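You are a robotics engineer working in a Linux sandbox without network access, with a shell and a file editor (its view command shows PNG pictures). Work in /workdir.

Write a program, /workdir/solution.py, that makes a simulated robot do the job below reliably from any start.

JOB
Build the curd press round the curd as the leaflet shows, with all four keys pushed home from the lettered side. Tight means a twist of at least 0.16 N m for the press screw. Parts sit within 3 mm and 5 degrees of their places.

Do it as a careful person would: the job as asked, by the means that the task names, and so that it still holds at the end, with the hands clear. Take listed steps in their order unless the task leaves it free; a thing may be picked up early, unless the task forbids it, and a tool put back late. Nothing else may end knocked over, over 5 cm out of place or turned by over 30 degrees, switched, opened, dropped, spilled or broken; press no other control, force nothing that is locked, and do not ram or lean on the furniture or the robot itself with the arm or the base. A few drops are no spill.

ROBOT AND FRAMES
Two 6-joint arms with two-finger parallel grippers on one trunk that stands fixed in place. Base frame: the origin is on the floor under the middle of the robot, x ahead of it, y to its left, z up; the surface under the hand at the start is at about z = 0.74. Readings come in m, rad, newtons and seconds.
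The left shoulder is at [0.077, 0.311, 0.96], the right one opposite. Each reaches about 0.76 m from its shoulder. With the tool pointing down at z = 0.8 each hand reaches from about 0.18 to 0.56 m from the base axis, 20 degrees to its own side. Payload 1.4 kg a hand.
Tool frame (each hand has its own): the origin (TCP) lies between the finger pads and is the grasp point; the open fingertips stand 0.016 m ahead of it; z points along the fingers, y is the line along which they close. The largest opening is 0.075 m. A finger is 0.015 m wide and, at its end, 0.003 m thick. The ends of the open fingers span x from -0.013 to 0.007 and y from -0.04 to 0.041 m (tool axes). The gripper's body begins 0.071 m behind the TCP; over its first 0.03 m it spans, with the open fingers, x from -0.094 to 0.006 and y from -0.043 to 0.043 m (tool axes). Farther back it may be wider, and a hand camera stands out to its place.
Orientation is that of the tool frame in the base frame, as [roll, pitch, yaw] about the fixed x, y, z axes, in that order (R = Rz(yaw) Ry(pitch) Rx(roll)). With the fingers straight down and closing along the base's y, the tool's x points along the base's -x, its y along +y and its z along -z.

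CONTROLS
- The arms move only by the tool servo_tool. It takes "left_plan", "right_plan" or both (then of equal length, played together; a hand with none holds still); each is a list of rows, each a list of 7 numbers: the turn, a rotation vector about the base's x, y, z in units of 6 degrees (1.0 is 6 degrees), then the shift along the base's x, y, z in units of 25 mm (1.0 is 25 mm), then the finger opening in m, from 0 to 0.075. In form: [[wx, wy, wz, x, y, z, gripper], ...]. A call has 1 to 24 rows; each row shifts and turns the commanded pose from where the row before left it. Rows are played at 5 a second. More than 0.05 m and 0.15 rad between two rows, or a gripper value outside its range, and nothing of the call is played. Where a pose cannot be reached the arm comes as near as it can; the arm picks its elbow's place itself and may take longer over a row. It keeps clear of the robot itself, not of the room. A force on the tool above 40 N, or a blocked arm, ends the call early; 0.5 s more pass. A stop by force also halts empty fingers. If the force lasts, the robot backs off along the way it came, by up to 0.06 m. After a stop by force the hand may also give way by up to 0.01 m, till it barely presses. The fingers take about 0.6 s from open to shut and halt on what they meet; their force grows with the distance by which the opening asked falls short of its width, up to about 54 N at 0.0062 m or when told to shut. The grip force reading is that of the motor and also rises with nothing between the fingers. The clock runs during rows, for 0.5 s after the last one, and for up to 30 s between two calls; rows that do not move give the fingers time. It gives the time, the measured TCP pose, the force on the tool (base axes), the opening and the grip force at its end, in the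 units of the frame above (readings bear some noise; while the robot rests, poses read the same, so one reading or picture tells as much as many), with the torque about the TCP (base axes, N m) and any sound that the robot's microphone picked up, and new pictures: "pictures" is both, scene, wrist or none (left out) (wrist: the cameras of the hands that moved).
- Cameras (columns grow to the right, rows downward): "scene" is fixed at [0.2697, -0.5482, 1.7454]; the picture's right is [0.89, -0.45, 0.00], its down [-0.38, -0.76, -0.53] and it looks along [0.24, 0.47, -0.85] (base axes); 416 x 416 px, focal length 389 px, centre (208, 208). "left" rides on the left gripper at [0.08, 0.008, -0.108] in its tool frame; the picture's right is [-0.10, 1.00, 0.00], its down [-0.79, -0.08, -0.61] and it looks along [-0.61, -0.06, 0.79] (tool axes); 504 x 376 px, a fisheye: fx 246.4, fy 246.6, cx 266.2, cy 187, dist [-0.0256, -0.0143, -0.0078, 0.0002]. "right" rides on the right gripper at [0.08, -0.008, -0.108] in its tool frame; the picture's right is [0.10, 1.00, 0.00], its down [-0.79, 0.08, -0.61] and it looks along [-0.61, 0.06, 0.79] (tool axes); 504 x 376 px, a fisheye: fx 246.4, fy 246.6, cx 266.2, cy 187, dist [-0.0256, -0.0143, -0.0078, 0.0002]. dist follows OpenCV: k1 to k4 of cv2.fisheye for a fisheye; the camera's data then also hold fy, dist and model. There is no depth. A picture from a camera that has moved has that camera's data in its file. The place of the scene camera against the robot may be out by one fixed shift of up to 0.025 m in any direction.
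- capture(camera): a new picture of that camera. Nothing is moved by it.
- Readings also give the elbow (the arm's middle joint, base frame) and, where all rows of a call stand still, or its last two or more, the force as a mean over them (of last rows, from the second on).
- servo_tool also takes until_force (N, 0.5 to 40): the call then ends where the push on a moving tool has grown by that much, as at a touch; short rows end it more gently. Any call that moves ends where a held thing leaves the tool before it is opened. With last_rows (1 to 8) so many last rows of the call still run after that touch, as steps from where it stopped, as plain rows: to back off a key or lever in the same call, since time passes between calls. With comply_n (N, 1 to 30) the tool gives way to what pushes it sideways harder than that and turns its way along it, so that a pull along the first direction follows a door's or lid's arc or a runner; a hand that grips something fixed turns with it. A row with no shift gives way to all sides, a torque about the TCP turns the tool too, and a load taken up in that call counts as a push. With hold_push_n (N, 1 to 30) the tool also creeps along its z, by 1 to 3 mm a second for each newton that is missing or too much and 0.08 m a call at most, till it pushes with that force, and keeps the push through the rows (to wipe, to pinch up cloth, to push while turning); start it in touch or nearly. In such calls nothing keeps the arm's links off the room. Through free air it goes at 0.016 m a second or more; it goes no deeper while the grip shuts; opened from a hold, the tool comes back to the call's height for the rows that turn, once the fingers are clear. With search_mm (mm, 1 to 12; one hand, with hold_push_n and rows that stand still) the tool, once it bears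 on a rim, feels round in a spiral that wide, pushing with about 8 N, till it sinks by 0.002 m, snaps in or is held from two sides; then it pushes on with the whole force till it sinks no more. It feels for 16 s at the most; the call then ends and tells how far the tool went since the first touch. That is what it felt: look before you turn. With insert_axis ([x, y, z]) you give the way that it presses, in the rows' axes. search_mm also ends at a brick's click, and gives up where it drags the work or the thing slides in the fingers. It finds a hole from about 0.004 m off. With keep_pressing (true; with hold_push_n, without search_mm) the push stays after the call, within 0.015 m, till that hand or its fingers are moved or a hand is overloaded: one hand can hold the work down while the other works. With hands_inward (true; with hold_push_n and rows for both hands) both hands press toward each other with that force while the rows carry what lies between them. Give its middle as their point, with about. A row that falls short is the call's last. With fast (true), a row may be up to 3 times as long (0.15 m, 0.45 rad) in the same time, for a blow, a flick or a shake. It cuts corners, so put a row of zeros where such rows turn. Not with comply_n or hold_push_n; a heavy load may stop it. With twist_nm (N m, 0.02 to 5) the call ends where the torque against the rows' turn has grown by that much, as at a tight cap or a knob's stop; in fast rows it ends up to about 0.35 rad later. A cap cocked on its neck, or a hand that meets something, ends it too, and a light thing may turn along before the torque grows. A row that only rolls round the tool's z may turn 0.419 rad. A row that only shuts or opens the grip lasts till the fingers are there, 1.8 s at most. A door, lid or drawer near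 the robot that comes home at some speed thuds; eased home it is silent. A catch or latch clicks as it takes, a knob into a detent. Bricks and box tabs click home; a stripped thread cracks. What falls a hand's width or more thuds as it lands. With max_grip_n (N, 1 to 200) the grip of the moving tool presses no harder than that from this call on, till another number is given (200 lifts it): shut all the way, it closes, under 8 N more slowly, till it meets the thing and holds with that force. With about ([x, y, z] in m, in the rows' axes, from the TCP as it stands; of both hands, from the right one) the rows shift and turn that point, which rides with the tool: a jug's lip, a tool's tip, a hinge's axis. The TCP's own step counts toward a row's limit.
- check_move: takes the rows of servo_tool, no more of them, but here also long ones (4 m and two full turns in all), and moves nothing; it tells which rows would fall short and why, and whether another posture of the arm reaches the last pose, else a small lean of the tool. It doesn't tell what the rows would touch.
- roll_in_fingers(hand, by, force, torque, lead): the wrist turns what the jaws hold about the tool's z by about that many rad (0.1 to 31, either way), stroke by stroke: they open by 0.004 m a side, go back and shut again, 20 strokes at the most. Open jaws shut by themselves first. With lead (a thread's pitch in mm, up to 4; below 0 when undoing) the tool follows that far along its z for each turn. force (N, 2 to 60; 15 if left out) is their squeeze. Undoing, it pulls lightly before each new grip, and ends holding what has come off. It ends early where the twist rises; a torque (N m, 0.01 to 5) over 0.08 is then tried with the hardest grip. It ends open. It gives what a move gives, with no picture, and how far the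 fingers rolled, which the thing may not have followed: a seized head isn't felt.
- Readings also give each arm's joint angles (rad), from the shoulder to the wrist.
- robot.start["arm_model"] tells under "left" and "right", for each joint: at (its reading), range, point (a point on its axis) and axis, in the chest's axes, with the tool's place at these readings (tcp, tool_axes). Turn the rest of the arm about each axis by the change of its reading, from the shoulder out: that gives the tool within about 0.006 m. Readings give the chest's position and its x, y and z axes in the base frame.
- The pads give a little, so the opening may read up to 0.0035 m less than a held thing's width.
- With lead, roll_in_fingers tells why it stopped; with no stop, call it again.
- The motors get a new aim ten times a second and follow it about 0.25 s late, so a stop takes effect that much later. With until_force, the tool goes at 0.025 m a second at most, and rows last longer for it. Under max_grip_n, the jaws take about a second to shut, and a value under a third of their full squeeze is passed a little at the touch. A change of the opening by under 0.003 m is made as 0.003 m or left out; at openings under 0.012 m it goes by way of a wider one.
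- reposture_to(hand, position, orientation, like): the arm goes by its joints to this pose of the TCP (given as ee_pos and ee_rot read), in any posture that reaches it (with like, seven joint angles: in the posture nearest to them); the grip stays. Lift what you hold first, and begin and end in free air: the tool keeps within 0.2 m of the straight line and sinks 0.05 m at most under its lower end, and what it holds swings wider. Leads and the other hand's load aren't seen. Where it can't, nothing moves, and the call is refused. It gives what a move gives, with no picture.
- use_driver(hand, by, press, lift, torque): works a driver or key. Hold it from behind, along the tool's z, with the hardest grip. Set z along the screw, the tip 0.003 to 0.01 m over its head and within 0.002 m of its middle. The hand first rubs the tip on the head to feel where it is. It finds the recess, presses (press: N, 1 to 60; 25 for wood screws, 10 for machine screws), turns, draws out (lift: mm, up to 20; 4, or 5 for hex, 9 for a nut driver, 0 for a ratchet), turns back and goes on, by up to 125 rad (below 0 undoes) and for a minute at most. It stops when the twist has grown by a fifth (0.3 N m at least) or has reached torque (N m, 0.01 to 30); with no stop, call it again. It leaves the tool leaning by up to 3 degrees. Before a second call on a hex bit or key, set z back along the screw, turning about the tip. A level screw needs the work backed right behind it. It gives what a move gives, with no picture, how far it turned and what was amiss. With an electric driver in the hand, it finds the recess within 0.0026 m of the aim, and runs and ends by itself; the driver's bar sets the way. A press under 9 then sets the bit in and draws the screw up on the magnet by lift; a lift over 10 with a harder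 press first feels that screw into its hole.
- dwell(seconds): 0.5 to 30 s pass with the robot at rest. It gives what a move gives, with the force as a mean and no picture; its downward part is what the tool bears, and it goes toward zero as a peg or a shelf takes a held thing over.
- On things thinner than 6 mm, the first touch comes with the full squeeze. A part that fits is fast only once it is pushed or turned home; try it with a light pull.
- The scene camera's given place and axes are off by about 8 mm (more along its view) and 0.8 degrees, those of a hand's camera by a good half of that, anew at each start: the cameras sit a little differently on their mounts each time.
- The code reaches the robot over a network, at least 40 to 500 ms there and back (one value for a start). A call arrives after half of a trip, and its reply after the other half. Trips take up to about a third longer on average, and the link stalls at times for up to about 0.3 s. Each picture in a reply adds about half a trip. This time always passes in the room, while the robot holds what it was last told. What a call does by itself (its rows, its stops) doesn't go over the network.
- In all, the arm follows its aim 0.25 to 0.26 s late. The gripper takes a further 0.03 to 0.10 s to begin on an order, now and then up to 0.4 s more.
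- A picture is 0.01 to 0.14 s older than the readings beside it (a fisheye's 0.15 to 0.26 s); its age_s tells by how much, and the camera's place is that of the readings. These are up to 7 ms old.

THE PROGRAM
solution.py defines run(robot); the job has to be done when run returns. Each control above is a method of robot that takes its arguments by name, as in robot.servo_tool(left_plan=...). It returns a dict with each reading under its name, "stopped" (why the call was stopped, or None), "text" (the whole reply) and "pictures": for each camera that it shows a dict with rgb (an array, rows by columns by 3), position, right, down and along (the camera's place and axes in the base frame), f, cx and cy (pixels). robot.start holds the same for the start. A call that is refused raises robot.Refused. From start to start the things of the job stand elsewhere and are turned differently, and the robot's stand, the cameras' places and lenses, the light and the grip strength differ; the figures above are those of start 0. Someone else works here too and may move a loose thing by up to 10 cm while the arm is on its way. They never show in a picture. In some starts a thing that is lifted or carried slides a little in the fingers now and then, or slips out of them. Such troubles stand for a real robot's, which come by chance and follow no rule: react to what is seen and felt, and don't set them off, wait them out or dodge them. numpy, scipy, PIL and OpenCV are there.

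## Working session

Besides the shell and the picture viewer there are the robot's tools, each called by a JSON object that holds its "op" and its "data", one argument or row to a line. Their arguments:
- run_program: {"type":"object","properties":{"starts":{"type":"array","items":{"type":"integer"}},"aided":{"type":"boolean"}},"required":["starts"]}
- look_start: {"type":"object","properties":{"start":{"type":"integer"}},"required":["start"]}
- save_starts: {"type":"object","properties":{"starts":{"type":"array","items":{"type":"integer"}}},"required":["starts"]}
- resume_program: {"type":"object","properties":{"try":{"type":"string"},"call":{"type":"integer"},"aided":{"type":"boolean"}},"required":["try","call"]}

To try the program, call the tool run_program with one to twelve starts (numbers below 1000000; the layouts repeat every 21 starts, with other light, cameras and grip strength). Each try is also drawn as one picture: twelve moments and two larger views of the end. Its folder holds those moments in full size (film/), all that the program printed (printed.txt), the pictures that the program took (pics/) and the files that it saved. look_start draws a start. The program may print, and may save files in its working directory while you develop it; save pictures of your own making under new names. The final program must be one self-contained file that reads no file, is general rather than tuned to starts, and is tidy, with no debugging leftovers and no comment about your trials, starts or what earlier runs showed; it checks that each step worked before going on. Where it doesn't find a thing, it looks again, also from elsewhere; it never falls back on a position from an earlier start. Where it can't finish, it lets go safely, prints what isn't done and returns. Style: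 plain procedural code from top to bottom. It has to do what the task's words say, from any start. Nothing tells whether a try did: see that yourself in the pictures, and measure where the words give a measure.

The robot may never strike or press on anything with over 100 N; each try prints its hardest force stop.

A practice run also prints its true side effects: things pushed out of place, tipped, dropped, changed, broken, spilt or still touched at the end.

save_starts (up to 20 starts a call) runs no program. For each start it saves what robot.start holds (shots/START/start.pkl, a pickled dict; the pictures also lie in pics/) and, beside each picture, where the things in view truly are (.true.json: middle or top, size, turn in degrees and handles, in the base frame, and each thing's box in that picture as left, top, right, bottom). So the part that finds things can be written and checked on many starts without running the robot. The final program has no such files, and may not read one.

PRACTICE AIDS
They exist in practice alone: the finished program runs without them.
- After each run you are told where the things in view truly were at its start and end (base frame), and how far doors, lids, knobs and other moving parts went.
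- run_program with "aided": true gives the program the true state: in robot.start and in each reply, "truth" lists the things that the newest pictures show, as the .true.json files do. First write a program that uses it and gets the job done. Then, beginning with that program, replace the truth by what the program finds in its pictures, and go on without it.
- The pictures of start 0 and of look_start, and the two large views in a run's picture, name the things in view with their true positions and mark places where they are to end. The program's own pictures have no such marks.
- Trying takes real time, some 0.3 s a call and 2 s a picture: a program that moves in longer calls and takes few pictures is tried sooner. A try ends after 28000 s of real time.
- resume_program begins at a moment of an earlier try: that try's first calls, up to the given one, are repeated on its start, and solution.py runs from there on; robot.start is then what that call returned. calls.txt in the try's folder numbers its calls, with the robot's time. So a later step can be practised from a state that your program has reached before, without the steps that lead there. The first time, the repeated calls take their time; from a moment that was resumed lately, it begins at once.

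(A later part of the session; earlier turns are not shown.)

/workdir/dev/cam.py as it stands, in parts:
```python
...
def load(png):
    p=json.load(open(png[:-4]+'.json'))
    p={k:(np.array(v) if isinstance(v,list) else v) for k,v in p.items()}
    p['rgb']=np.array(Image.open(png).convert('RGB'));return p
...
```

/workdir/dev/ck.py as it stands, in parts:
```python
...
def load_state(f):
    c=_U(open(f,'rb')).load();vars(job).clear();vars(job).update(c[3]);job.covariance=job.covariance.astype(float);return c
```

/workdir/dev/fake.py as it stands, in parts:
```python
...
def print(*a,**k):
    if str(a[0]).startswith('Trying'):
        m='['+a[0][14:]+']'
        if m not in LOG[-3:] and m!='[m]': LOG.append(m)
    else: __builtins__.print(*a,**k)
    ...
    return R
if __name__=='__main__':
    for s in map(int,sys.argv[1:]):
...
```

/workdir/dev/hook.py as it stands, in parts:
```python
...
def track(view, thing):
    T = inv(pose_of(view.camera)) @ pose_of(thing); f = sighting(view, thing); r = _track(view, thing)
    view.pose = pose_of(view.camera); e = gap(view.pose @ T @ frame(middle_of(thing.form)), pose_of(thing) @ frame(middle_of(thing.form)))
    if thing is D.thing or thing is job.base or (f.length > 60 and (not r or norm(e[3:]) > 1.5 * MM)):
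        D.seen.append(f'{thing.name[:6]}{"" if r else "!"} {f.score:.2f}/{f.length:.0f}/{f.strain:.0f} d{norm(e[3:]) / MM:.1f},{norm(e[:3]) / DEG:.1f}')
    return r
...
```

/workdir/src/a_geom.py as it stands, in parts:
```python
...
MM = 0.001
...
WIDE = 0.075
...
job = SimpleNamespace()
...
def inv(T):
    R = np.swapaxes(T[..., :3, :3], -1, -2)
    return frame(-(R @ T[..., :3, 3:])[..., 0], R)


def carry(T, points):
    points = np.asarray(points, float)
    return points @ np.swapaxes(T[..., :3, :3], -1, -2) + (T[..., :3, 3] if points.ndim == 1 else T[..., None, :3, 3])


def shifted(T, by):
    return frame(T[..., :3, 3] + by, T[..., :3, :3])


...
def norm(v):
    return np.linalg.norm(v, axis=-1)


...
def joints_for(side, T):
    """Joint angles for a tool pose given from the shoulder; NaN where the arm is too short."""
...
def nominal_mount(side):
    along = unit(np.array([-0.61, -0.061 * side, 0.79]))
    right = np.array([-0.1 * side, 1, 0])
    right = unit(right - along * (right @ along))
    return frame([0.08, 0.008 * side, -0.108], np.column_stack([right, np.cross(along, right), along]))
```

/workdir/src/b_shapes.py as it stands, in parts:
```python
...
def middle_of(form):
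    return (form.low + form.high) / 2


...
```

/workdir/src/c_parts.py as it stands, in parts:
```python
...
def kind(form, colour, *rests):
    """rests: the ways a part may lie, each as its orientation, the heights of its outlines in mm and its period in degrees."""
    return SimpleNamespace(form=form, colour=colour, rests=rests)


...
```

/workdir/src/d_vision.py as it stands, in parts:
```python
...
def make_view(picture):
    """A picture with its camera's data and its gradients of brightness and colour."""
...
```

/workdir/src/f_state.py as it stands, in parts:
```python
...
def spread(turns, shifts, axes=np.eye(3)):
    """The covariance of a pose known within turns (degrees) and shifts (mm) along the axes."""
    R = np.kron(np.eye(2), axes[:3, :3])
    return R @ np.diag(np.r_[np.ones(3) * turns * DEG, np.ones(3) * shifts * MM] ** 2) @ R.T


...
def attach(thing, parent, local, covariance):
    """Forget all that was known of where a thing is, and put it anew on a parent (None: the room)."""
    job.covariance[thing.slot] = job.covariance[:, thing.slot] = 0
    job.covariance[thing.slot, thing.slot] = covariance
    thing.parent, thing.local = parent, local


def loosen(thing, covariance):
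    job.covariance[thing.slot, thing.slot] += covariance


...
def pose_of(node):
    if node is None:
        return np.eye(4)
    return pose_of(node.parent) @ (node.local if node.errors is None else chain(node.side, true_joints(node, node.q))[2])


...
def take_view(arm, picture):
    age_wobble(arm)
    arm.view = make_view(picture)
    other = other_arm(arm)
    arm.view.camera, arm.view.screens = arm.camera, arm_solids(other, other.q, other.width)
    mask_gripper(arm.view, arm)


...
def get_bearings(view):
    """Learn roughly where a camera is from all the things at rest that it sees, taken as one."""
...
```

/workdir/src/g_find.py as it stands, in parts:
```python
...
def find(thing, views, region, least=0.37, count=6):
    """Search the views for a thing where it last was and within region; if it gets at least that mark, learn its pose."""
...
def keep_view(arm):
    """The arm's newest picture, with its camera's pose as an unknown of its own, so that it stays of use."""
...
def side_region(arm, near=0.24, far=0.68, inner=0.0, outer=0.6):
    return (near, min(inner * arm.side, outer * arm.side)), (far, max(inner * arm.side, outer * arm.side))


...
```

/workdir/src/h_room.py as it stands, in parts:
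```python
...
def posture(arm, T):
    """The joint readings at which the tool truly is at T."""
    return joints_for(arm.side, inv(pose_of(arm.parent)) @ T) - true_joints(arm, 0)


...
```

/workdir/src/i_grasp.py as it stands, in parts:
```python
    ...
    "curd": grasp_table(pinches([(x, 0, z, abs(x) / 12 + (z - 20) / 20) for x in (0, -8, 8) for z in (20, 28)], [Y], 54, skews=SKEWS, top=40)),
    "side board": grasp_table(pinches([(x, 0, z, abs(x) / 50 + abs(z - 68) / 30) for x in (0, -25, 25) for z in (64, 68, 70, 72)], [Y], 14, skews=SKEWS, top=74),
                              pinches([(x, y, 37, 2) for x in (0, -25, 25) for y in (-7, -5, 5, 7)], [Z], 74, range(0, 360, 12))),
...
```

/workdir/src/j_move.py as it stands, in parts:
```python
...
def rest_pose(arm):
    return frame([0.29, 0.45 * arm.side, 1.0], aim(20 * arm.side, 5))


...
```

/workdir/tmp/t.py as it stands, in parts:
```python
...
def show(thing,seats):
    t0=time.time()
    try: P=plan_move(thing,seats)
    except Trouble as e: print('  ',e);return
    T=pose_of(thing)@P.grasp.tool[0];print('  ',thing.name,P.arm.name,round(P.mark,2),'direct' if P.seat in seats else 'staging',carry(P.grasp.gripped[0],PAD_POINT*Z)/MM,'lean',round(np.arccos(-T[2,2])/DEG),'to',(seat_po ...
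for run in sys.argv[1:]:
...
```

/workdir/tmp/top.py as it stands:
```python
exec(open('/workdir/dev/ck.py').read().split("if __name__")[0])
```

```bash
cd /workdir; for s in 66 68 70 71; do echo "#### $s"; grep -E "PRINT|EXAMINE|STOPPED|FORCED|GAVE|find .* True|plan (side|upr)|=====  ?[45]" runs/032_start$s/log.txt | cut -c1-115 | sed 's/PRINT Trying again: //; s/side board/sb/; s/ [0-9]*\.[0-9] / /' | uniq -f1 -c | sed 's/^ *1 //' | head -48; done
```

```text
#### 66
  16   find base True 0.72 [528.  44. 765.]
  16   find left tray True 0.5 [476. 333. 745.]
  16   find curd True 0.74 [326. 399. 766.]
  16   find plate True 0.61 [466. 420. 755.]
  16   find follower True 0.6 [448. 191. 758.]
  16   find pad True 0.73 [647. 289. 749.]
  16   find right tray True 0.52 [ 491. -317.  745.]
  16   find beam True 0.72 [ 600. -332.  760.]
  16   find screw True 0.61 [ 343. -403.  759.]
  61  FORCED DROP plate 17 of 23
  63  the plate slipped out of the fingers
  67  find plate True 0.58 [468. 124. 746.]
  67  no hand can take the plate to its place
  69  find plate True 0.7 [469. 124. 746.]
  69  no hand can take the plate to its place
  71  find plate True 0.65 [469. 124. 746.]
  71  no hand can take the plate to its place
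  73  find plate True 0.57 [467. 124. 746.]
  73  no hand can take the plate to its place
  75  find plate True 0.61 [467. 124. 746.]
 102  plan upright right -0.23 direct pt [  0.   0. 100.] lean 27 skew 0 seat [515. -20. 752.]
 106  the upright is not where it was
 113  find upright True 0.61 [ 504. -370.  763.]
 113  plan upright right -0.34 direct pt [  0.   0. 100.] lean 27 skew 0 seat [514. -20. 753.]
 123  plan upright right -0.16 direct pt [ 1.53  0.13 99.57] lean 27 skew 0 seat [514. -20. 753.]
 124  FORCED DROP upright 10 of 15
 126  the upright slipped out of the fingers
 132  find upright True 0.59 [ 489. -316.  763.]
 132  plan upright right -1.77 direct pt [  0.   0. 115.] lean 13 skew 0 seat [514. -20. 753.]
 142  plan upright right -0.24 direct pt [  0.     0.16 114.72] lean 13 skew 0 seat [514. -20. 752.]
 162  plan upright right -0.43 direct pt [  0.   0. 100.] lean 39 skew 0 seat [326.  49. 753.]
 173  plan upright right -0.13 direct pt [ 0.02 -0.09 98.79] lean 39 skew 0 seat [326.  49. 753.]
 175  FORCED DROP upright 2 of 14
 177  the upright slipped out of the fingers
 183  find upright True 0.56 [ 559. -290.  763.]
 183  plan upright right -0.61 direct pt [  0.   0. 100.] lean 39 skew 0 seat [326.  49. 753.]
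 193  plan upright right -0.13 direct pt [  0.28   0.01 100.57] lean 39 skew 0 seat [326.  49. 753.]
 214  PRINT The press is not finished: dev stop. Not in place: sb, side board, end board, end board, 
#### 68
  16   find base True 0.75 [510. -43. 765.]
  16   find left tray True 0.64 [477. 247. 745.]
  16   find curd True 0.65 [382. 336. 770.]
  16   find plate True 0.66 [474. 320. 756.]
  16   find follower True 0.72 [466. 115. 764.]
  16   find pad True 0.76 [368. 152. 759.]
  16   find right tray True 0.63 [ 468. -349.  745.]
  16   find beam True 0.69 [ 606. -436.  757.]
  16   find screw True 0.61 [ 391. -435.  763.]
 121  ===== 4 sb
 121  plan sb left -0.41 direct pt [ 0.  0. 72.] lean 18 skew 0 seat [412. -63. 773.]
 130  plan sb left -0.02 direct pt [-0.17 -0.08 73.77] lean 18 skew 0 seat [412. -63. 773.]
 132  FORCED DROP sb 8 of 21
 134  the sb slipped out of the fingers
 155  find sb True 0.56 [401. 255. 786.]
 155  plan sb left -0.41 direct pt [ 0.  0. 72.] lean 17 skew 0 seat [412. -63. 773.]
 165  plan sb left -0.08 direct pt [ 0.28 -0.14 72.93] lean 19 skew 0 seat [412. -63. 773.]
 183  ===== 5 sb
 183  plan sb left -0.88 direct pt [ 0.  0. 72.] lean 9 skew 6 seat [424.  11. 773.]
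 193  plan sb left -0.0 direct pt [ 0.45  0.01 72.44] lean 9 skew 0 seat [424.  11. 773.]
 194  FORCED DROP sb 8 of 21
 196  the sb slipped out of the fingers
      3  216  the sb is nowhere to be seen
 260  find sb True 0.61 [541. 137. 777.]
 260  plan sb left -2.16 direct pt [25.  0. 72.] lean 56 skew 0 seat [424.  11. 773.]
 263  the sb is not where it was
 277  find sb True 0.6 [ 410. -235.  757.]
 277  plan sb right -8.01 staging pt [-25.  -7.  37.] lean 12 skew 0 seat [419. 341. 820.]
 294  the fingers missed the sb
 312  the sb is nowhere to be seen
 330  find sb True 0.54 [ 412. -236.  753.]
 330  no hand can take the sb to its place
 348  the sb is nowhere to be seen
 366  find sb True 0.46 [ 413. -236.  751.]
 366  no hand can take the sb to its place
 370  find sb True 0.56 [ 418. -237.  757.]
 370  no hand can take the sb to its place
 388  find sb True 0.45 [ 413. -238.  754.]
 388  no hand can take the sb to its place
 388  GAVE UP the sb could not be put in its place
 388  PRINT The press is not finished: dev stop. Not in place: sb, end board, end board, follower, pa
#### 70
  16   find base True 0.7 [429.  37. 765.]
  16   find left tray True 0.55 [428. 344. 745.]
  16   find curd True 0.68 [308. 495. 768.]
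  16   find plate True 0.69 [409. 456. 755.]
  16   find follower True 0.61 [410. 258. 766.]
  16   find pad True 0.54 [583. 298. 749.]
  16   find right tray True 0.59 [ 414. -272.  745.]
  16   find beam True 0.8 [ 523. -277.  760.]
  16   find screw True 0.65 [ 377. -396.  759.]
  74  the curd is not where it was
  76  find curd True 0.76 [306. 486. 769.]
  99  ===== 4 sb
  99  plan sb left -0.17 direct pt [ 0.  0. 72.] lean 12 skew 0 seat [411. -38. 773.]
 109  plan sb left -0.01 direct pt [ 0.38  0.13 72.86] lean 12 skew 0 seat [411. -38. 773.]
 111  FORCED DROP sb 11 of 22
 113  the sb slipped out of the fingers
 128  find sb True 0.65 [513. 132. 753.]
 128  plan sb left -7.13 staging pt [25. -7. 37.] lean 26 skew 0 seat [419. 389. 820.]
 140  the fingers missed the sb
 144  find sb True 0.73 [531. 143. 744.]
 144  plan sb left -7.39 staging pt [25. -7. 37.] lean 0 skew 0 seat [421. 392. 757.]
 162  plan sb left -5.17 staging pt [26.37 -8.07 37.09] lean 1 skew 0 seat [421. 392. 757.]
 172  plan sb left -3.74 staging pt [ 0. -7. 37.] lean 24 skew 0 seat [377. 397. 820.]
 188  plan sb left -1.72 staging pt [-0.48 -6.56 37.13] lean 24 skew 0 seat [377. 397. 820.]
 196  plan sb left -0.56 direct pt [ 0.  0. 72.] lean 60 skew 0 seat [408. -40. 773.]
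 206  plan sb left -0.13 direct pt [ 0.54 -0.08 72.31] lean 60 skew 0 seat [408. -40. 773.]
 243  ===== 5 sb
 243  plan sb left -0.19 direct pt [ 0.  0. 72.] lean 13 skew 0 seat [429.  32. 771.]
 253  plan sb left -0.08 direct pt [ 0.72 -0.09 71.4 ] lean 12 skew 0 seat [429.  32. 771.]
 254  FORCED DROP sb 6 of 22
 256  the sb slipped out of the fingers
      9  276  the sb is nowhere to be seen
      2  456 the sb is nowhere to be seen
 476 GAVE UP the sb could not be put in its place
 476 PRINT The press is not finished: dev stop. Not in place: sb, end board, end board, follower, pa
#### 71
  16   find base True 0.71 [454. -27. 765.]
  16   find left tray True 0.64 [436. 285. 745.]
  16   find curd True 0.75 [301. 419. 768.]
  16   find plate True 0.58 [419. 370. 756.]
  16   find follower True 0.46 [427. 244. 766.]
  16   find pad True 0.8 [371. 199. 759.]
  16   find right tray True 0.57 [ 451. -340.  745.]
  16   find beam True 0.74 [ 559. -339.  760.]
  16   find screw True 0.6 [ 339. -486.  761.]
  95  ===== 4 sb
  95  plan sb left -0.28 direct pt [ 0.  0. 72.] lean 12 skew 0 seat [410. -36. 774.]
 105  plan sb left -0.2 direct pt [ 0.44 -0.02 71.53] lean 12 skew 0 seat [410. -36. 774.]
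 107  FORCED DROP sb 16 of 21
 109  the sb slipped out of the fingers
 114  find sb True 0.67 [ 345. -165.  753.]
 114  plan sb right -4.62 staging pt [ 0. -7. 37.] lean 25 skew 0 seat [401. -84. 810.]
 124  the fingers do not get round the sb
 128  find sb True 0.67 [ 346. -128.  747.]
 128  plan sb left -6.18 staging pt [25. -7. 37.] lean 24 skew 0 seat [472. 421. 820.]
 144  plan sb left -3.72 staging pt [25.9  -8.72 37.06] lean 24 skew 0 seat [472. 421. 823.]
 153  plan sb left -1.1 direct pt [ 0.  0. 72.] lean 48 skew 0 seat [411. -35. 774.]
 157  the sb is not where it was
      3  175  the sb is nowhere to be seen
 215  find sb True 0.68 [446. 396. 762.]
 215  plan sb left -4.04 staging pt [25. -7. 37.] lean 48 skew 0 seat [444. 399. 820.]
 230  plan sb left -1.93 staging pt [24.85 -5.85 37.51] lean 49 skew 0 seat [444. 399. 820.]
 238  plan sb right -1.36 direct pt [-25.   0.  72.] lean 72 skew 0 seat [410. -35. 774.]
 251  plan sb right -0.47 direct pt [-23.4   -0.05  71.96] lean 73 skew 0 seat [410. -35. 774.]
 288  ===== 5 sb
 288  plan sb left -0.16 direct pt [ 0.  0. 72.] lean 6 skew 0 seat [430.  37. 773.]
 298  plan sb left -0.0 direct pt [-1.22  0.1  72.97] lean 6 skew 0 seat [430.  37. 773.]
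 301  FORCED DROP sb 4 of 23
 303  the sb slipped out of the fingers
 309  find sb True 0.64 [617. 291. 752.]
 309  no hand can take the sb to its place
 313  find sb True 0.71 [616. 290. 753.]
 313  no hand can take the sb to its place
 317  find sb True 0.77 [616. 290. 753.]
 317  no hand can take the sb to its place
 321  find sb True 0.76 [615. 290. 754.]
 321  no hand can take the sb to its place
 325  find sb True 0.74 [616. 290. 753.]
 325  no hand can take the sb to its place
 329  find sb True 0.73 [616. 289. 753.]
 329  no hand can take the sb to its place
 333  find sb True 0.73 [616. 290. 753.]
 333  no hand can take the sb to its place
 337  find sb True 0.76 [615. 290. 753.]
```

```bash
cd /workdir; cat dev/show.py; for s in 63 64 65 67; do ls runs/032_start$s/v | grep jpg | tr '\n' ' ' | grep -oE "01[1-4][0-9][lr]" | tr '\n' ' '; echo; done
```

```text
import cv2,numpy as np,glob,sys,os
if os.path.exists("/workdir/tmp/a.png"): os.remove("/workdir/tmp/a.png")
# show.py run cols crop(x0,y0,x1,y1|-) calls...
run,cols,crop=sys.argv[1],int(sys.argv[2]),sys.argv[3]
ims=[]
for c in sys.argv[4:]:
    r=run
    if ':' in c: r,c=c.split(':')
    f=glob.glob(f'/workdir/runs/{r}/v/{int(c):04d}?.jpg')[0];im=cv2.imread(f)
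    if crop!='-':
        x0,y0,x1,y1=map(int,crop.split(','));im=im[y0:y1,x0:x1]
    im=((im/255.)**float(os.environ.get("G",1))*255).astype(np.uint8);z=float(os.environ.get("S",1));im=cv2.resize(im,None,fx=z,fy=z,interpolation=cv2.INTER_CUBIC);cv2.putText(im,f[-9:-4],(5,20),0,.7,(0,0,255),2);ims.append(im)
while len(ims)%cols: ims.append(ims[0]*0)
S=np.vstack([np.hstack(ims[i:i+cols]) for i in range(0,len(ims),cols)])
if S.shape[1]>1500: S=cv2.resize(S,None,fx=1500/S.shape[1],fy=1500/S.shape[1],interpolation=cv2.INTER_AREA)
cv2.imwrite('/workdir/tmp/a.png',S)
0116r 0118r 0120r 0122r 0124r 0126l 0128l 0130l 0132l 0134l 0136l 0147l 0149l 
0114l 0119l 0121l 0123l 0125l 0127l 0129r 0131r 0133r 0135r 0146r 0148r 
0110l 0117r 0119r 0121r 0123r 0125r 0127l 0129l 0131l 0133l 0135l 0137r 0139r 0141r 0143r 0145r 0147l 0149l 
0110r 0112l 0114l 0122l 0130r 0132r 0134r 0136r 0138r 0140l 0142l 0144l 0146l 0148l 
```

```bash
cd /workdir; ls runs/032_start70/v | grep jpg | grep -E "^02[5-7]" | tr '\n' ' '; ls runs/032_start71/v | grep jpg | grep -E "^01[5-7]" | tr '\n' ' ';  G=.75 python3 dev/show.py 032_start65 3 - 127 129 231 032_start70:260 032_start70:262 032_start70:264 032_start71:161 032_start71:163 032_start71:215
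```

```text
0253l.jpg 0258l.jpg 0260l.jpg 0262l.jpg 0264l.jpg 0266l.jpg 0268r.jpg 0270r.jpg 0272r.jpg 0274r.jpg 0276r.jpg 0278l.jpg 0153l.jpg 0156l.jpg 0159l.jpg 0161l.jpg 0163l.jpg 0165l.jpg 0167l.jpg 0169r.jpg 0171r.jpg 0173r.jpg 0175r.jpg 0177l.jpg 0179l.jpg 
```

View /workdir/tmp/a.png

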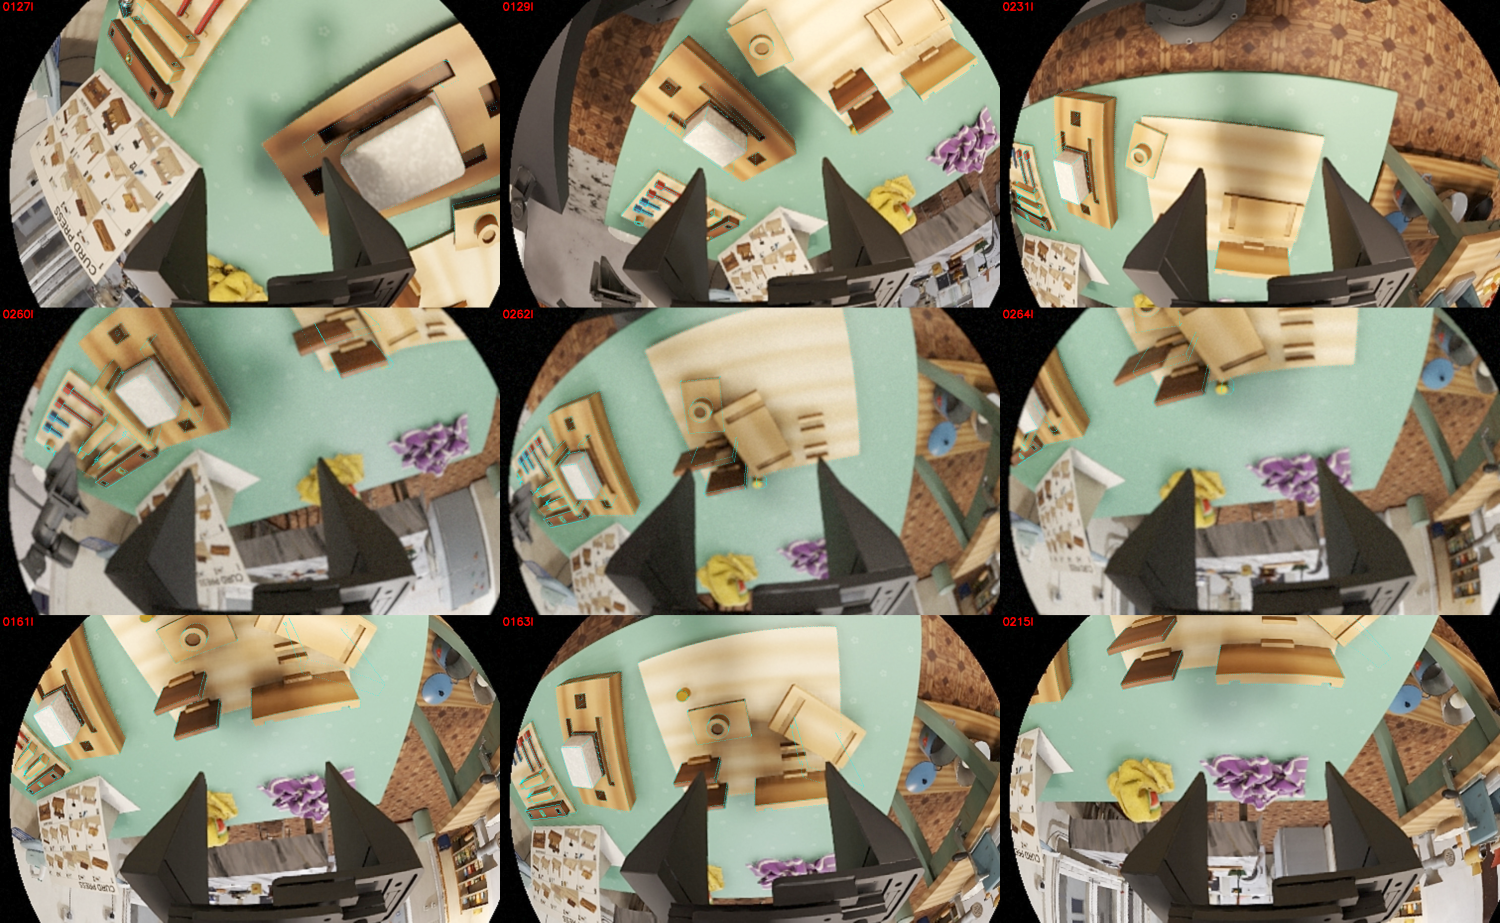

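```bash
cd /workdir; sed -n 1,99p src/g_find.py; cat dev/ck.py; ls runs/032_start71 | head -30; ls runs/032_start71/pics | sed -n 1,6p; cat dev/pics.py
```

```text
# ---------------------------------------------------------------- finding things

# Each colour in log(red / green), log(green / blue) and log brightness: its mean, its scatter, and how the first two go with the third.
COLOURS = {
    "pale": ((0.15, 0.32, 5.11), (0.045, 0.07, 0.28), (-0.22, -0.35)),
    "oak": ((0.32, 0.56, 4.69), (0.065, 0.11, 0.45), (-0.26, -0.24)),
    "walnut": ((0.45, 0.45, 4.13), (0.11, 0.12, 0.5), (-0.14, -0.09)),
    "white": ((0.05, 0.12, 5.25), (0.04, 0.05, 0.26), (-0.1, -0.26)),
    "red": ((0.82, 0.29, 4.31), (0.16, 0.11, 0.4), (-0.22, -0.18)),
    "blue": ((-0.2, -0.16, 4.62), (0.14, 0.11, 0.4), (-0.06, 0.05)),
    "brass": ((0.3, 1.1, 4.52), (0.09, 0.22, 0.4), (-0.29, -0.42)),
    "black": ((0.09, 0.13, 3.9), (0.07, 0.09, 0.45), (0.0, -0.05)),
    "green": ((-0.21, 0.18, 5.02), (0.07, 0.06, 0.4), (0.15, -0.15))}
PASSES_FOR = {"pale": {"oak": 0.4, "white": 0.8}, "oak": {"pale": 0.5, "walnut": 0.4}, "walnut": {"oak": 0.25, "red": 0.2}, "white": {"pale": 0.1}}


def likeness(rgb, colour):
    """How much pixels look like a colour, from 0 to 1."""
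    logs = np.log(np.asarray(rgb, np.float32) + 12)
    a, b, bright = logs[..., 0] - logs[..., 1], logs[..., 1] - logs[..., 2], logs.mean(-1)
    odds = {}
    for name, (mean, scatter, slope) in COLOURS.items():
        c = bright - mean[2]
        square = ((a - mean[0] - slope[0] * c) / scatter[0]) ** 2 + ((b - mean[1] - slope[1] * c) / scatter[1]) ** 2 + (c / scatter[2]) ** 2
        odds[name] = (1 + square / 12) ** -7.5 / float(np.prod(scatter)) ** 0.5
    return sum(odds[name] * share for name, share in {colour: 1.0, **PASSES_FOR.get(colour, {})}.items()) / sum(odds.values())


def colour_match(view, thing, T):
    """How well the colour of a thing shows on its visible faces."""
    skin = thinned(thing.form.skin, 400)
    if thing in job.trays:
        rim = thing.kind.form.points[thing.kind.form.points[:, 2] > -0.1 * MM]
        inner, outer = (pixels(view, carry(inv(view.pose) @ T, rim * scale)) for scale in (0.95, 1.09))
        both = is_clear(view, inner) & is_clear(view, outer)
        return float(np.mean(likeness(sample(view.rgb, inner), "pale") * likeness(sample(view.rgb, outer), "green") * both) / max(both.mean(), 0.1))
    skin = skin[skin[:, 2] > 46 * MM] if thing.form is SCREW else skin
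    for form, place in [(thing.form, T)] + in_the_way(thing, view):
        skin = skin[~hidden_by(form.boxes, carry(inv(place), view.pose[:3, 3]), carry(inv(place) @ T, skin), 0)]
    uv = pixels(view, carry(inv(view.pose) @ T, skin))
    uv = uv[is_clear(view, uv)]
    return float(likeness(sample(view.rgb, uv), thing.kind.colour).mean()) if len(uv) else 0.0


def silhouette(form, R, level):
    """Points round the outline, seen from above, of what reaches up to level, from the shape's middle; and their outward directions."""
    area = np.zeros((1000, 1000), np.uint8)
    boxes = (corners_of(form.boxes) - middle_of(form)) @ R.T
    for corners in boxes[boxes[..., 2].max(1) - boxes[..., 2].min() >= level * MM]:
        cv2.fillConvexPoly(area, cv2.convexHull(np.round(corners[:, :2] * 2000 + 500).astype(np.int32)), 1)
    ring = max(cv2.findContours(area, cv2.RETR_EXTERNAL, cv2.CHAIN_APPROX_NONE)[0], key=len)[:, 0]
    along = np.roll(ring, -3, 0) - np.roll(ring, 3, 0)
    some = np.linspace(0, len(ring), 36, endpoint=False).astype(int) + len(ring) // 72
    return (ring[some] - 500) / 2000, np.arctan2(along[some, 0], -along[some, 1])


def accounted_for(view):
    """Where a picture shows the room beyond the table, or parts that are already known."""
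    covered = np.zeros_like(view.clear)
    green = cv2.morphologyEx((likeness(view.rgb, "green") > 0.7).astype(np.uint8), cv2.MORPH_OPEN, np.ones((5, 5)))
    patches = [p for p in cv2.findContours(green, cv2.RETR_EXTERNAL, cv2.CHAIN_APPROX_SIMPLE)[0] if cv2.contourArea(p) > 2500]
    if patches:
        table = cv2.fillConvexPoly(covered.copy(), cv2.convexHull(np.vstack(patches)), 1)
        covered = 1 - cv2.dilate(table, np.ones((25, 25)))
    for form, T in [(thing.form, pose_of(thing)) for thing in known_things() if thing not in job.trays] + cleats():
        for box in form.boxes:
            points = carry(inv(view.pose) @ T, np.stack(np.meshgrid(*np.linspace(*box, 3).T), -1).reshape(-1, 3))
            if points[:, 2].min() > 0:
                cv2.fillConvexPoly(covered, cv2.convexHull(np.round(pixels(view, points)).astype(np.int32)), 1)
    return covered


def top_view(view, plane, cell, colour):
    """For a grid of points on a level: how much an edge shows there in each of twelve directions, and how much a colour."""
    uv = pixels(view, carry(inv(view.pose), plane))
    clear = (cv2.erode(is_clear(view, uv).astype(np.uint8), np.ones((3, 3))) > 0) & (sample(view.taken, uv) == 0)
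    rgb = sample(cv2.GaussianBlur(view.rgb, (0, 0), max(0.5, 0.3 * cell / MM)), uv).astype(np.float32)
    channels = cv2.transform(rgb, MIX)
    channels /= cv2.GaussianBlur(channels[..., 0], (0, 0), 2.0)[..., None] + 40
    du, dv = (cv2.Scharr(channels, -1, *order, scale=1 / 32) for order in ((1, 0), (0, 1)))
    cosine, sine = (du * du - dv * dv).sum(-1), (2 * du * dv).sum(-1)
    strength = np.hypot(cosine, sine) + (0.6 * EDGE_FLOOR) ** 2
    edges = [np.maximum(cosine * float(np.cos(2 * a)) + sine * float(np.sin(2 * a)), 0) / strength for a in np.arange(12) * np.pi / 12]
    return [np.where(clear, cv2.blur(edge ** 3, (3, 3)), 0.2) for edge in edges], np.where(clear, likeness(rgb, colour), 0.3)


def guesses(view, kind, R, levels, period, region, count):
    """The places within region where a top view of the picture looks most like a kind of part lying as R."""
    size = norm(kind.form.high - kind.form.low)
    cell = float(np.clip(size / 60, 1.5 * MM, 5 * MM))
    rim = int(size / 2 / cell) + 4
    xs, ys = (np.arange(a - rim * cell, b + rim * cell, cell) for a, b in zip(*region))
    yaws = np.arange(0, period, np.clip(4 * cell / size / DEG, 3, 10)) * DEG
    merit = np.zeros((len(yaws), (len(ys) - 2 * rim) // 2, (len(xs) - 2 * rim) // 2), np.float32)

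    def at(image, offset):
        j, i = rim + np.round(offset).astype(int)
exec(open('/workdir/dev/t.py').read())
import types
_m = types.ModuleType('solmod'); _m.Node = Node; sys.modules['solmod'] = _m
_STATIC = {**{('kind', n): k for n, k in KINDS.items()}, **{('form', n): k.form for n, k in KINDS.items()}}
class _U(pickle.Unpickler):
    def persistent_load(self, k): return _STATIC.get(tuple(k))
def load_state(f):
    c=_U(open(f,'rb')).load();vars(job).clear();vars(job).update(c[3]);job.covariance=job.covariance.astype(float);return c
calls.txt
ck_0019.pkl
ck_0029.pkl
ck_0045.pkl
ck_0055.pkl
ck_0073.pkl
ck_0082.pkl
ck_0095.pkl
ck_0105.pkl
ck_0144.pkl
ck_0230.pkl
ck_0251.pkl
ck_0288.pkl
ck_0298.pkl
film
film.png
log.txt
pics
printed.txt
solution.py
v
000_left.json
000_left.png
000_right.json
000_right.png
000_scene.json
000_scene.png
"""pics.py RUN cols name... : contact sheet of a try's own pictures -> tmp/a.png"""
import sys,cv2,glob,os,numpy as np
run,cols=sys.argv[1],int(sys.argv[2])
ims=[]
for n in sys.argv[3:]:
    f=glob.glob(f'/workdir/runs/{run}/pics/{int(n):03d}_*.png')[0]
    i=cv2.imread(f); g=float(os.environ.get('G',1)); i=(255*(i/255)**g).astype(np.uint8)
    cv2.putText(i,os.path.basename(f),(5,20),0,.6,(0,255,255),2); ims.append(i)
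while len(ims)%cols: ims.append(0*ims[0])
cv2.imwrite('/workdir/tmp/a.png',np.vstack([np.hstack(ims[k:k+cols]) for k in range(0,len(ims),cols)]))
```

```bash
cd /workdir; grep -n "^def " src/f_state.py src/d_vision.py; sed -n '/^def take_readings/,/^def in_the_way/p' src/f_state.py | head -90; sed -n '/^def likeness/,/^def /p' src/d_vision.py; grep -n "COLOURS" -A6 src/d_vision.py | head -12
```

```text
src/f_state.py:14:def spread(turns, shifts, axes=np.eye(3)):
src/f_state.py:20:def add_node(parent, local, covariance, **more):
src/f_state.py:28:def add_arm(name):
src/f_state.py:39:def attach(thing, parent, local, covariance):
src/f_state.py:46:def loosen(thing, covariance):
src/f_state.py:50:def true_joints(arm, q):
src/f_state.py:54:def pose_of(node):
src/f_state.py:60:def lever(offset):
src/f_state.py:67:def joint_jacobian(side, q):
src/f_state.py:72:def sensitivity(node, point):
src/f_state.py:82:def relation(node, other, point=None):
src/f_state.py:89:def learn(H, before, off, after):
src/f_state.py:102:def age_wobble(arm):
src/f_state.py:113:def take_readings(reply):
src/f_state.py:129:def take_view(arm, picture):
src/f_state.py:137:def edges_only(points, tangents, weights):
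src/f_state.py:141:def find_camera(arm, picture):
src/f_state.py:152:def is_known(node):
src/f_state.py:156:def known_things():
src/f_state.py:160:def in_the_way(thing, view):
src/f_state.py:168:def expectation(view, thing, point):
src/f_state.py:177:def doubt_in_pixels(view, covariance, T, point):
src/f_state.py:184:def get_bearings(view):
src/f_state.py:209:def sighting(view, thing):
src/d_vision.py:8:def bulge(view, angle):
src/d_vision.py:13:def pixels(view, points):
src/d_vision.py:22:def rays(view, uv):
src/d_vision.py:32:def sample(image, uv):
src/d_vision.py:41:def make_view(picture):
src/d_vision.py:62:def is_clear(view, uv):
src/d_vision.py:66:def edge_strength(view, uv, normals):
src/d_vision.py:80:def hidden_by(boxes, eye, points, margin):
src/d_vision.py:91:def rounded(eye, points, tangents, weights, bevels):
src/d_vision.py:100:def outline(view, form, T, others=(), margin=1.0 * MM):
src/d_vision.py:124:def drawn(view, T, points, tangents):
src/d_vision.py:133:def edge_peaks(view, uv, normals, reach):
src/d_vision.py:146:def jacobian(view, T, points, normals):
src/d_vision.py:155:def firmness(turns, shifts, axes=None):
src/d_vision.py:161:def match(view, form, T, others=()):
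src/d_vision.py:172:def fit(view, form, T, known, others=(), blurs=(4, 2.5, 1.5, 1.0, 0.7), prior=None):
src/d_vision.py:206:def slides(view, form, T, reach, others=(), count=3):
src/d_vision.py:226:def locate(view, form, T, known, others=(), reach=12):
def take_readings(reply):
    """The joints' angles are what the motors read, less backlash and flexing. An arm without a command is commanded to where it is."""
    for arm in job.arms:
        tool = frame(reply[arm.name + "_ee_pos"], Rotation.from_euler("xyz", reply[arm.name + "_ee_rot"]).as_matrix())
        read = joints_for(arm.side, shifted(tool, -np.array([0.06, 0.3 * arm.side, 0.96])))
        if np.isnan(read).any():
            read = np.delete(reply[arm.name + "_joint angles"], 2)
        if arm.command is None:
            arm.command, arm.slack, arm.hoped = read, np.zeros(6), np.inf
        arm.play = np.where(np.abs(read - arm.read) < 0.01, np.clip(arm.play + (read - arm.read) / 0.001, -1, 1), arm.slack)
        arm.read, arm.q = read, read - arm.play * JOINT_BACKLASH - (arm.command - read) * JOINT_FLEX
        arm.width, arm.twist = reply[arm.name + "_gripper_width"], reply[arm.name + "_ft_torque"][2]


# ---------------------------------------------------------------- seeing things

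def take_view(arm, picture):
    age_wobble(arm)
    arm.view = make_view(picture)
    other = other_arm(arm)
    arm.view.camera, arm.view.screens = arm.camera, arm_solids(other, other.q, other.width)
    mask_gripper(arm.view, arm)


def edges_only(points, tangents, weights):
    return SimpleNamespace(points=points, tangents=tangents, weights=weights, bevels=0 * points, boxes=np.zeros((0, 2, 3)), tubes=[])


def find_camera(arm, picture):
    """Learn how the camera sits on the gripper from the outline of the fingers."""
    fingers = shape([block(1, 1, -200, -199)], lines=[pair for line in finger_outlines(arm) for pair in zip(line, line[1:])])
    view, tool = make_view(picture), pose_of(arm)
    view.pose = pose_of(arm.camera)
    H, before = relation(arm, arm.camera)
    before += spread(0.4, [0.3, 0.3, 0.6], tool)
    found = locate(view, fingers, tool, np.linalg.inv(before), reach=24)
    learn(H, before, gap(tool, found.pose), np.linalg.inv(found.info))


def is_known(node):
    return node is None or node in job.arms or (node.local is not None and is_known(node.parent))


def known_things():
    return [thing for thing in job.things if is_known(thing)]


def in_the_way(thing, view):
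```

```bash
cd /workdir; sed -n 1,4p runs/032_start71/calls.txt | cut -c1-150; ls runs/032_start71/pics | sed -n 7,12p; cat runs/032_start71/pics/001_*.json | tr -d ' \n'; echo; cat dev/t.py | head -20; sed -n '/^def make_view/,/^def is_clear/p' src/d_vision.py; sed -n '/^def add_arm/,/^def attach/p;/^def get_bearings/,$p' src/f_state.py; sed -n '/^def fit(/,$p' src/d_vision.py
```

```text
1 2.2 s servo_tool
2 2.5 s capture
3 5.2 s servo_tool
4 5.6 s capture
002_left.json
002_left.png
005_right.json
005_right.png
007_left.json
007_left.png

import os;os.environ["OPENBLAS_NUM_THREADS"]="1"
import glob,pickle,json,sys,os,time
from PIL import Image
for _f in sorted(glob.glob('/workdir/src/*.py')): exec(compile(open(_f).read(),_f,'exec'))
np.set_printoptions(precision=3,suppress=True,linewidth=200)
def pk(f): return pickle.load(open(f,'rb'))
def overlay(view,items,s=2,crop=None,others=True):
    im=cv2.resize(view.rgb,None,fx=s,fy=s,interpolation=cv2.INTER_CUBIC)
    cols=[(0,255,255),(255,0,255),(255,255,0),(0,255,0),(255,0,0),(80,80,255)]
    for k,(form,T) in enumerate(items):
        p,t,w=outline(view,form,T,[it for j,it in enumerate(items) if j!=k] if others else ())
        for u,v in (pixels(view,carry(inv(view.pose)@T,p))+.5)*s:
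            if 0<=int(v)<im.shape[0] and 0<=int(u)<im.shape[1]:
                im[int(v):int(v)+(2 if s>3 else 1),int(u):int(u)+(2 if s>3 else 1)]=cols[k%6]
    if crop is not None: im=im[max(0,int(crop[1]*s)):int(crop[3]*s),max(0,int(crop[0]*s)):int(crop[2]*s)]
    return im
def around(view,form,T,pad=12):
    c=np.array(list(itertools.product(*zip(form.low,form.high))))
    uv=pixels(view,carry(inv(view.pose)@T,np.vstack([c,form.points])));return [*(uv.min(0)-pad),*(uv.max(0)+pad)]
def grid(ims,cols,out='/workdir/tmp/a.png',cell=None):
def make_view(picture):
    """A picture with its camera's data and its gradients of brightness and colour."""
    rgb = np.asarray(picture["rgb"], np.float32)
    axes = np.column_stack([picture["right"], picture["down"], picture["along"]])
    view = SimpleNamespace(
        rgb=np.asarray(picture["rgb"], np.uint8), dist=picture.get("dist"),
        focal=np.array([picture["f"], picture.get("fy", picture["f"])]), centre=np.array([picture["cx"], picture["cy"]]) - 0.5,
        pose=frame(picture["position"], Rotation.from_matrix(axes).as_matrix()))
    soft = cv2.GaussianBlur(rgb, (0, 0), 0.7)
    channels = cv2.transform(soft, MIX)
    level = cv2.GaussianBlur(channels[..., 0], (0, 0), 2.0)[..., None] + 40
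    du, dv = (cv2.resize(cv2.Scharr(channels, -1, *order, scale=1 / 32) / level, None, fx=2, fy=2, interpolation=cv2.INTER_CUBIC)
              for order in ((1, 0), (0, 1)))
    view.slopes = cv2.merge([cv2.transform(product, np.ones((1, 3))) for product in (du * du, du * dv, dv * dv)])
    view.clear = np.zeros(rgb.shape[:2], np.uint8)
    view.clear[3:-3, 3:-3] = 1
    v, u = np.indices(rgb.shape[:2])
    view.clear[np.hypot(u - view.centre[0], v - view.centre[1]) > 250] = 0
    return view


def is_clear(view, uv):
def add_arm(name):
    """An arm hangs on a shoulder and carries a camera; each of its joints reads off by a fixed and a changing angle."""
    side = SIDE[name]
    shoulder = add_node(None, frame([0.06, 0.3 * side, 0.96], rx(0.3 * DEG * side) @ ry(-0.7 * DEG)), spread(0.5, 3))
    arm = add_node(shoulder, None, np.diag(np.repeat([SKEW, WOBBLE], 6) ** 2), name=name, side=side, held=None, view=None,
                   command=None, opening=WIDE, read=np.zeros(6), play=np.zeros(6))
    arm.errors = np.zeros(12)
    arm.camera = add_node(arm, nominal_mount(side), spread(0.5, 4.5))
    return arm


def attach(thing, parent, local, covariance):
def get_bearings(view):
    """Learn roughly where a camera is from all the things at rest that it sees, taken as one."""
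    view.pose = pose_of(view.camera)
    seen = []
    for thing in known_things():
        T = pose_of(thing)
        if thing.parent not in job.arms and is_clear(view, pixels(view, carry(inv(view.pose) @ T, thing.form.points[::5]))).any():
            points, tangents, weights = outline(view, thing.form, T, in_the_way(thing, view))
            seen.append((weights @ drawn(view, T, points, tangents)[2], thing, carry(T, points), tangents @ T[:3, :3].T, weights))
    if sum(item[0] for item in seen) < 150:
        return
    anchor = max(seen, key=lambda item: item[0])[1]
    points, tangents, weights = (np.concatenate([item[i] for item in seen]) for i in (2, 3, 4))
    T, thin = frame(points.mean(0)), len(points) // 700 + 1
    H, before = expectation(view, anchor, T[:3, 3])
    doubt = doubt_in_pixels(view, before, T, T[:3, 3])
    if doubt > 1.5:
        scene = edges_only(points[::thin] - T[:3, 3], tangents[::thin] * thin, weights[::thin])
        found = locate(view, scene, T, np.linalg.inv(before), reach=min(30, 6 + 3 * doubt))
        if found.score > 0.3:
            seen_to = np.linalg.inv(np.linalg.inv(found.info - np.linalg.inv(before) + firmness(30, 300)) + spread(0.3, 0.8))
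            after = np.linalg.inv(np.linalg.inv(before) + seen_to)
            learn(H, before, gap(T, found.pose), after)


def sighting(view, thing):
    """Fit a thing in a picture, near where it is believed to be."""
    view.pose, T = pose_of(view.camera), pose_of(thing)
    H, before = expectation(view, thing, T[:3, 3])
    doubt = doubt_in_pixels(view, before, T, carry(T, middle_of(thing.form)))
    others = in_the_way(thing, view)
    if doubt > 2:
        found = locate(view, thing.form, T, np.linalg.inv(before), others, min(30, 3 + 2 * doubt))
    else:
        found = fit(view, thing.form, T, np.linalg.inv(before), others, (3, 2, 1.5, 1.0, 0.7))
    found.lesson = H, before, gap(T, found.pose), np.linalg.inv(found.info)
    return found
def fit(view, form, T, known, others=(), blurs=(4, 2.5, 1.5, 1.0, 0.7), prior=None):
    """Move form from T till its outline lies on the picture's edges; known tells how firm the prior pose is.

    Each edge as a whole may lie a little off the shape's, so a long edge counts for little more than a short one.
    """
    prior = T if prior is None else prior
    info = known
    for blur in blurs:
        points, tangents, weights = outline(view, form, T, others)
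        if len(points) < 6:
            break
        uv, normals, length = drawn(view, T, points, tangents)
        offsets, merit = edge_peaks(view, uv, normals, int(np.ceil(2.5 * blur)))
        J = jacobian(view, T, points, normals)
        edge = np.r_[0, np.cumsum(norm(np.diff(points, axis=0) - tangents[:-1]) > 0.4 * norm(tangents[:-1]))]
        members = (edge == np.arange(edge[-1] + 1)[:, None]).astype(float)
        trueness = ((EDGE_ERROR * view.focal[0] / norm(carry(T, points[members.argmax(1)]) - view.pose[:3, 3])) ** 2 + 0.03) ** -1
        weights = weights * np.minimum(length, 4) / 8 / max(0.4, 0.5 * blur) ** 2
        off, move = gap(prior, T), np.zeros(6)
        for _ in range(5):
            rest = offsets - (J @ move).astype(np.float32)[:, None]
            share = merit * np.exp(-np.minimum(rest ** 2 / (2 * blur ** 2), 30))
            share /= share.sum(1, keepdims=True) + 0.15
            rows, misses = np.column_stack([J, np.ones(len(J))]) * (weights * share.sum(1))[:, None], weights * (share * offsets).sum(1)
            sums = members @ rows
            absorbed = sums[:, :6].T / (sums[:, 6] + trueness)
            info = known + J.T @ rows[:, :6] - absorbed @ sums[:, :6]
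            move = np.linalg.solve(info, J.T @ misses - absorbed @ (members @ misses) - known @ off)
        T = nudged(T, move)
    score, length = match(view, form, T, others)
    off = gap(prior, T)
    return SimpleNamespace(pose=T, score=score, length=length, info=info, strain=float(off @ known @ off))


def slides(view, form, T, reach, others=(), count=3):
    """The few shifts of form across the line of sight, within reach pixels, that best match the picture."""
    points, tangents, weights = outline(view, form, T, others)
    if len(points) < 6:
        return [T]
    some = slice(None, None, max(1, len(points) // 150))
    uv, normals, length = drawn(view, T, points[some], tangents[some])
    steps = np.arange(-reach, reach + 1, 1.5)
    grid = np.stack(np.meshgrid(steps, steps), -1)
    places = uv.astype(np.float32) + grid[:, :, None].astype(np.float32)
    s = edge_strength(view, places, normals)
    merit = np.where(is_clear(view, places), s / (s + 2 * EDGE_FLOOR), 0.2) @ (weights[some] * length)
    merit = merit.astype(np.float32)
    peaks = np.argwhere(merit >= cv2.dilate(merit, np.ones((3, 3))))
    peaks = sorted(peaks, key=lambda p: -merit[tuple(p)])[:count]
    middle = carry(inv(view.pose) @ T, points.mean(0))
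    at = pixels(view, middle)
    return [shifted(T, view.pose[:3, :3] @ (rays(view, at + grid[tuple(p)]) * norm(middle) - middle)) for p in peaks]


def locate(view, form, T, known, others=(), reach=12):
    """fit, begun at several places round T; the best of them."""
    blurs = (3, 2, 1.5) if reach < 20 else (6, 4.5, 3, 2, 1.5)
    fits = [fit(view, form, start, known, others, blurs, T) for start in slides(view, form, T, reach, others)]
    return fit(view, form, max(fits, key=lambda f: f.score - 0.004 * f.strain).pose, known, others, (1.0, 0.7), T)cat: 'runs/032_start71/pics/001_*.json': No such file or directory
```

```bash
cd /workdir; cat runs/032_start71/pics/002_left.json | tr -d ' \n'; echo; cat > dev/refind.py <<'E'
# replay a search: refind.py [case numbers]
exec(open('/workdir/dev/ck.py').read())
if os.environ.get('PATCH'): exec(open(os.environ['PATCH']).read())
CASES=[('032_start65',110,[127,129,131,133,135],(523,316)),('032_start65',110,[157,159,161,163,165],(523,316)),('032_start70',253,[258,260,262,264,266],(485,332)),
 ('032_start70',253,[278,280,282,284,286],(485,332)),('032_start71',144,[159,161,163,165,167],(446,396)),('032_start71',144,[177,179,181,183,185],(446,396)),
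 ('032_start63',109,[126,128,130,132],(561,255)),('032_start64',241,[246,248,250,252,254],(540,367)),('032_start67',122,[140,142,144,146,148],(582,258)),('032_start68',193,[198,200,202,204,206],(542,132)),
 ('032_start68',130,[136,138,140,142,144],(401,255)),('032_start70',109,[115,117,119,121,123],(513,132))]
def pic(run,call):
    f=[f for f in glob.glob(f'/workdir/runs/{run}/pics/*.json') if int(os.path.basename(f)[:3])==call-int(os.environ.get('OFF',0))]
    if not f: return None
    p=json.load(open(f[0]));p['rgb']=np.array(Image.open(f[0][:-4]+'png').convert('RGB'));p['hand']='left' if 'left' in f[0].split('/')[-1] else 'right';return p
def views_of(run,ck,calls):
    load_state(f'/workdir/runs/{run}/ck_{ck:04d}.pkl');V=[]
    arm=[a for a in job.arms if a.held][0];thing=arm.held;T=pose_of(thing);arm.held=None;attach(thing,None,shifted(T,.5*Z),spread(2,2));thing.lost=True
    for a in job.arms: a.width=WIDE;a.q=a.q_seen=posture(a,rest_pose(a))
    for c in calls:
        p=pic(run,c)
        if p is None: continue
        arm=job.arms[p['hand']=='right'];cam=make_view(p).pose
        arm.q=joints_for(arm.side,shifted(cam@inv(nominal_mount(arm.side)),-np.array([.06,.3*arm.side,.96])))
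        loosen(arm.parent,spread(.7,2));take_view(arm,p);get_bearings(arm.view)
        for t in (*job.trays,job.base): track(arm.view,t)
        V.append(keep_view(arm))
    return thing,arm,V
if __name__=='__main__':
  ims=[]
  for k in list(map(int,sys.argv[1:])) or range(len(CASES)):
    run,ck,calls,xy=CASES[k];thing,arm,V=views_of(run,ck,calls);t0=time.time();xy=np.array(xy)*MM
    out=[];_g=guesses;G=[]
    def guesses(view,kind,R,*a):
        r=_g(view,kind,R,*a);G.extend((m,norm(carry(T,middle_of(kind.form))[:2]-xy)<.015,[x[0] is R for x in kind.rests].index(True)) for m,T in r);return r
    ok=find(thing,V,side_region(arm,inner=-.15),.3);guesses=_g;G.sort(key=lambda g:-g[0])
    print(k,run,len(V),ok,round(thing.mark,2),ok and ((carry(pose_of(thing),middle_of(thing.form))-[*xy,0])/MM).round(),ok and pose_of(thing)[2,:3].round(2),'ranks',[(i,g[2]) for i,g in enumerate(G) if g[1]][:4],'top',[g[2] for g in G[:12]],f'{time.time()-t0:.0f}s',flush=True)
E
python3 dev/refind.py 0 2 4 6 8 10 > tmp/o1.txt 2>&1 & python3 dev/refind.py 1 3 5 7 9 11 > tmp/o2.txt 2>&1; wait; sort -n tmp/o1.txt tmp/o2.txt
```

```text
{"position":[0.2728,0.3375,1.087],"right":[0.0997,0.9951,0.0032],"down":[0.7398,-0.0762,0.6685],"along":[0.6655,-0.0642,-0.7436],"f":246.4,"cx":266.2,"cy":187.0,"fy":246.6,"dist":[-0.0256,-0.0143,-0.0078,0.0002],"model":"fisheye","age_s":0.163}
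                                                                       ~~~~~^^^
                                                                       ~~~~~^^^
    ok=find(thing,V,side_region(arm,inner=-.15),.3);guesses=_g;G.sort(key=lambda g:-g[0])
    ok=find(thing,V,side_region(arm,inner=-.15),.3);guesses=_g;G.sort(key=lambda g:-g[0])
    options = [] if thing.local is None else [(np.inf, pose_of(thing), views[0])]
    options = [] if thing.local is None else [(np.inf, pose_of(thing), views[0])]
  File "/workdir/dev/refind.py", line 32, in <module>
  File "/workdir/dev/refind.py", line 32, in <module>
  File "/workdir/src/g_find.py", line 194, in find
  File "/workdir/src/g_find.py", line 194, in find
IndexError: list index out of range
IndexError: list index out of range
Traceback (most recent call last):
Traceback (most recent call last):
1 032_start65 2 False 0.22 False False ranks [] top [0, 3, 4, 0, 3, 4, 3, 4, 3, 4, 3, 4] 2s
3 032_start70 2 False 0.0 False False ranks [] top [0, 0, 0, 0, 0, 0, 0, 0, 0, 0, 0, 0] 2s
5 032_start71 2 False 0.0 False False ranks [] top [0, 0, 0, 0, 2, 0, 0, 2, 2, 1, 1, 2] 2s
```

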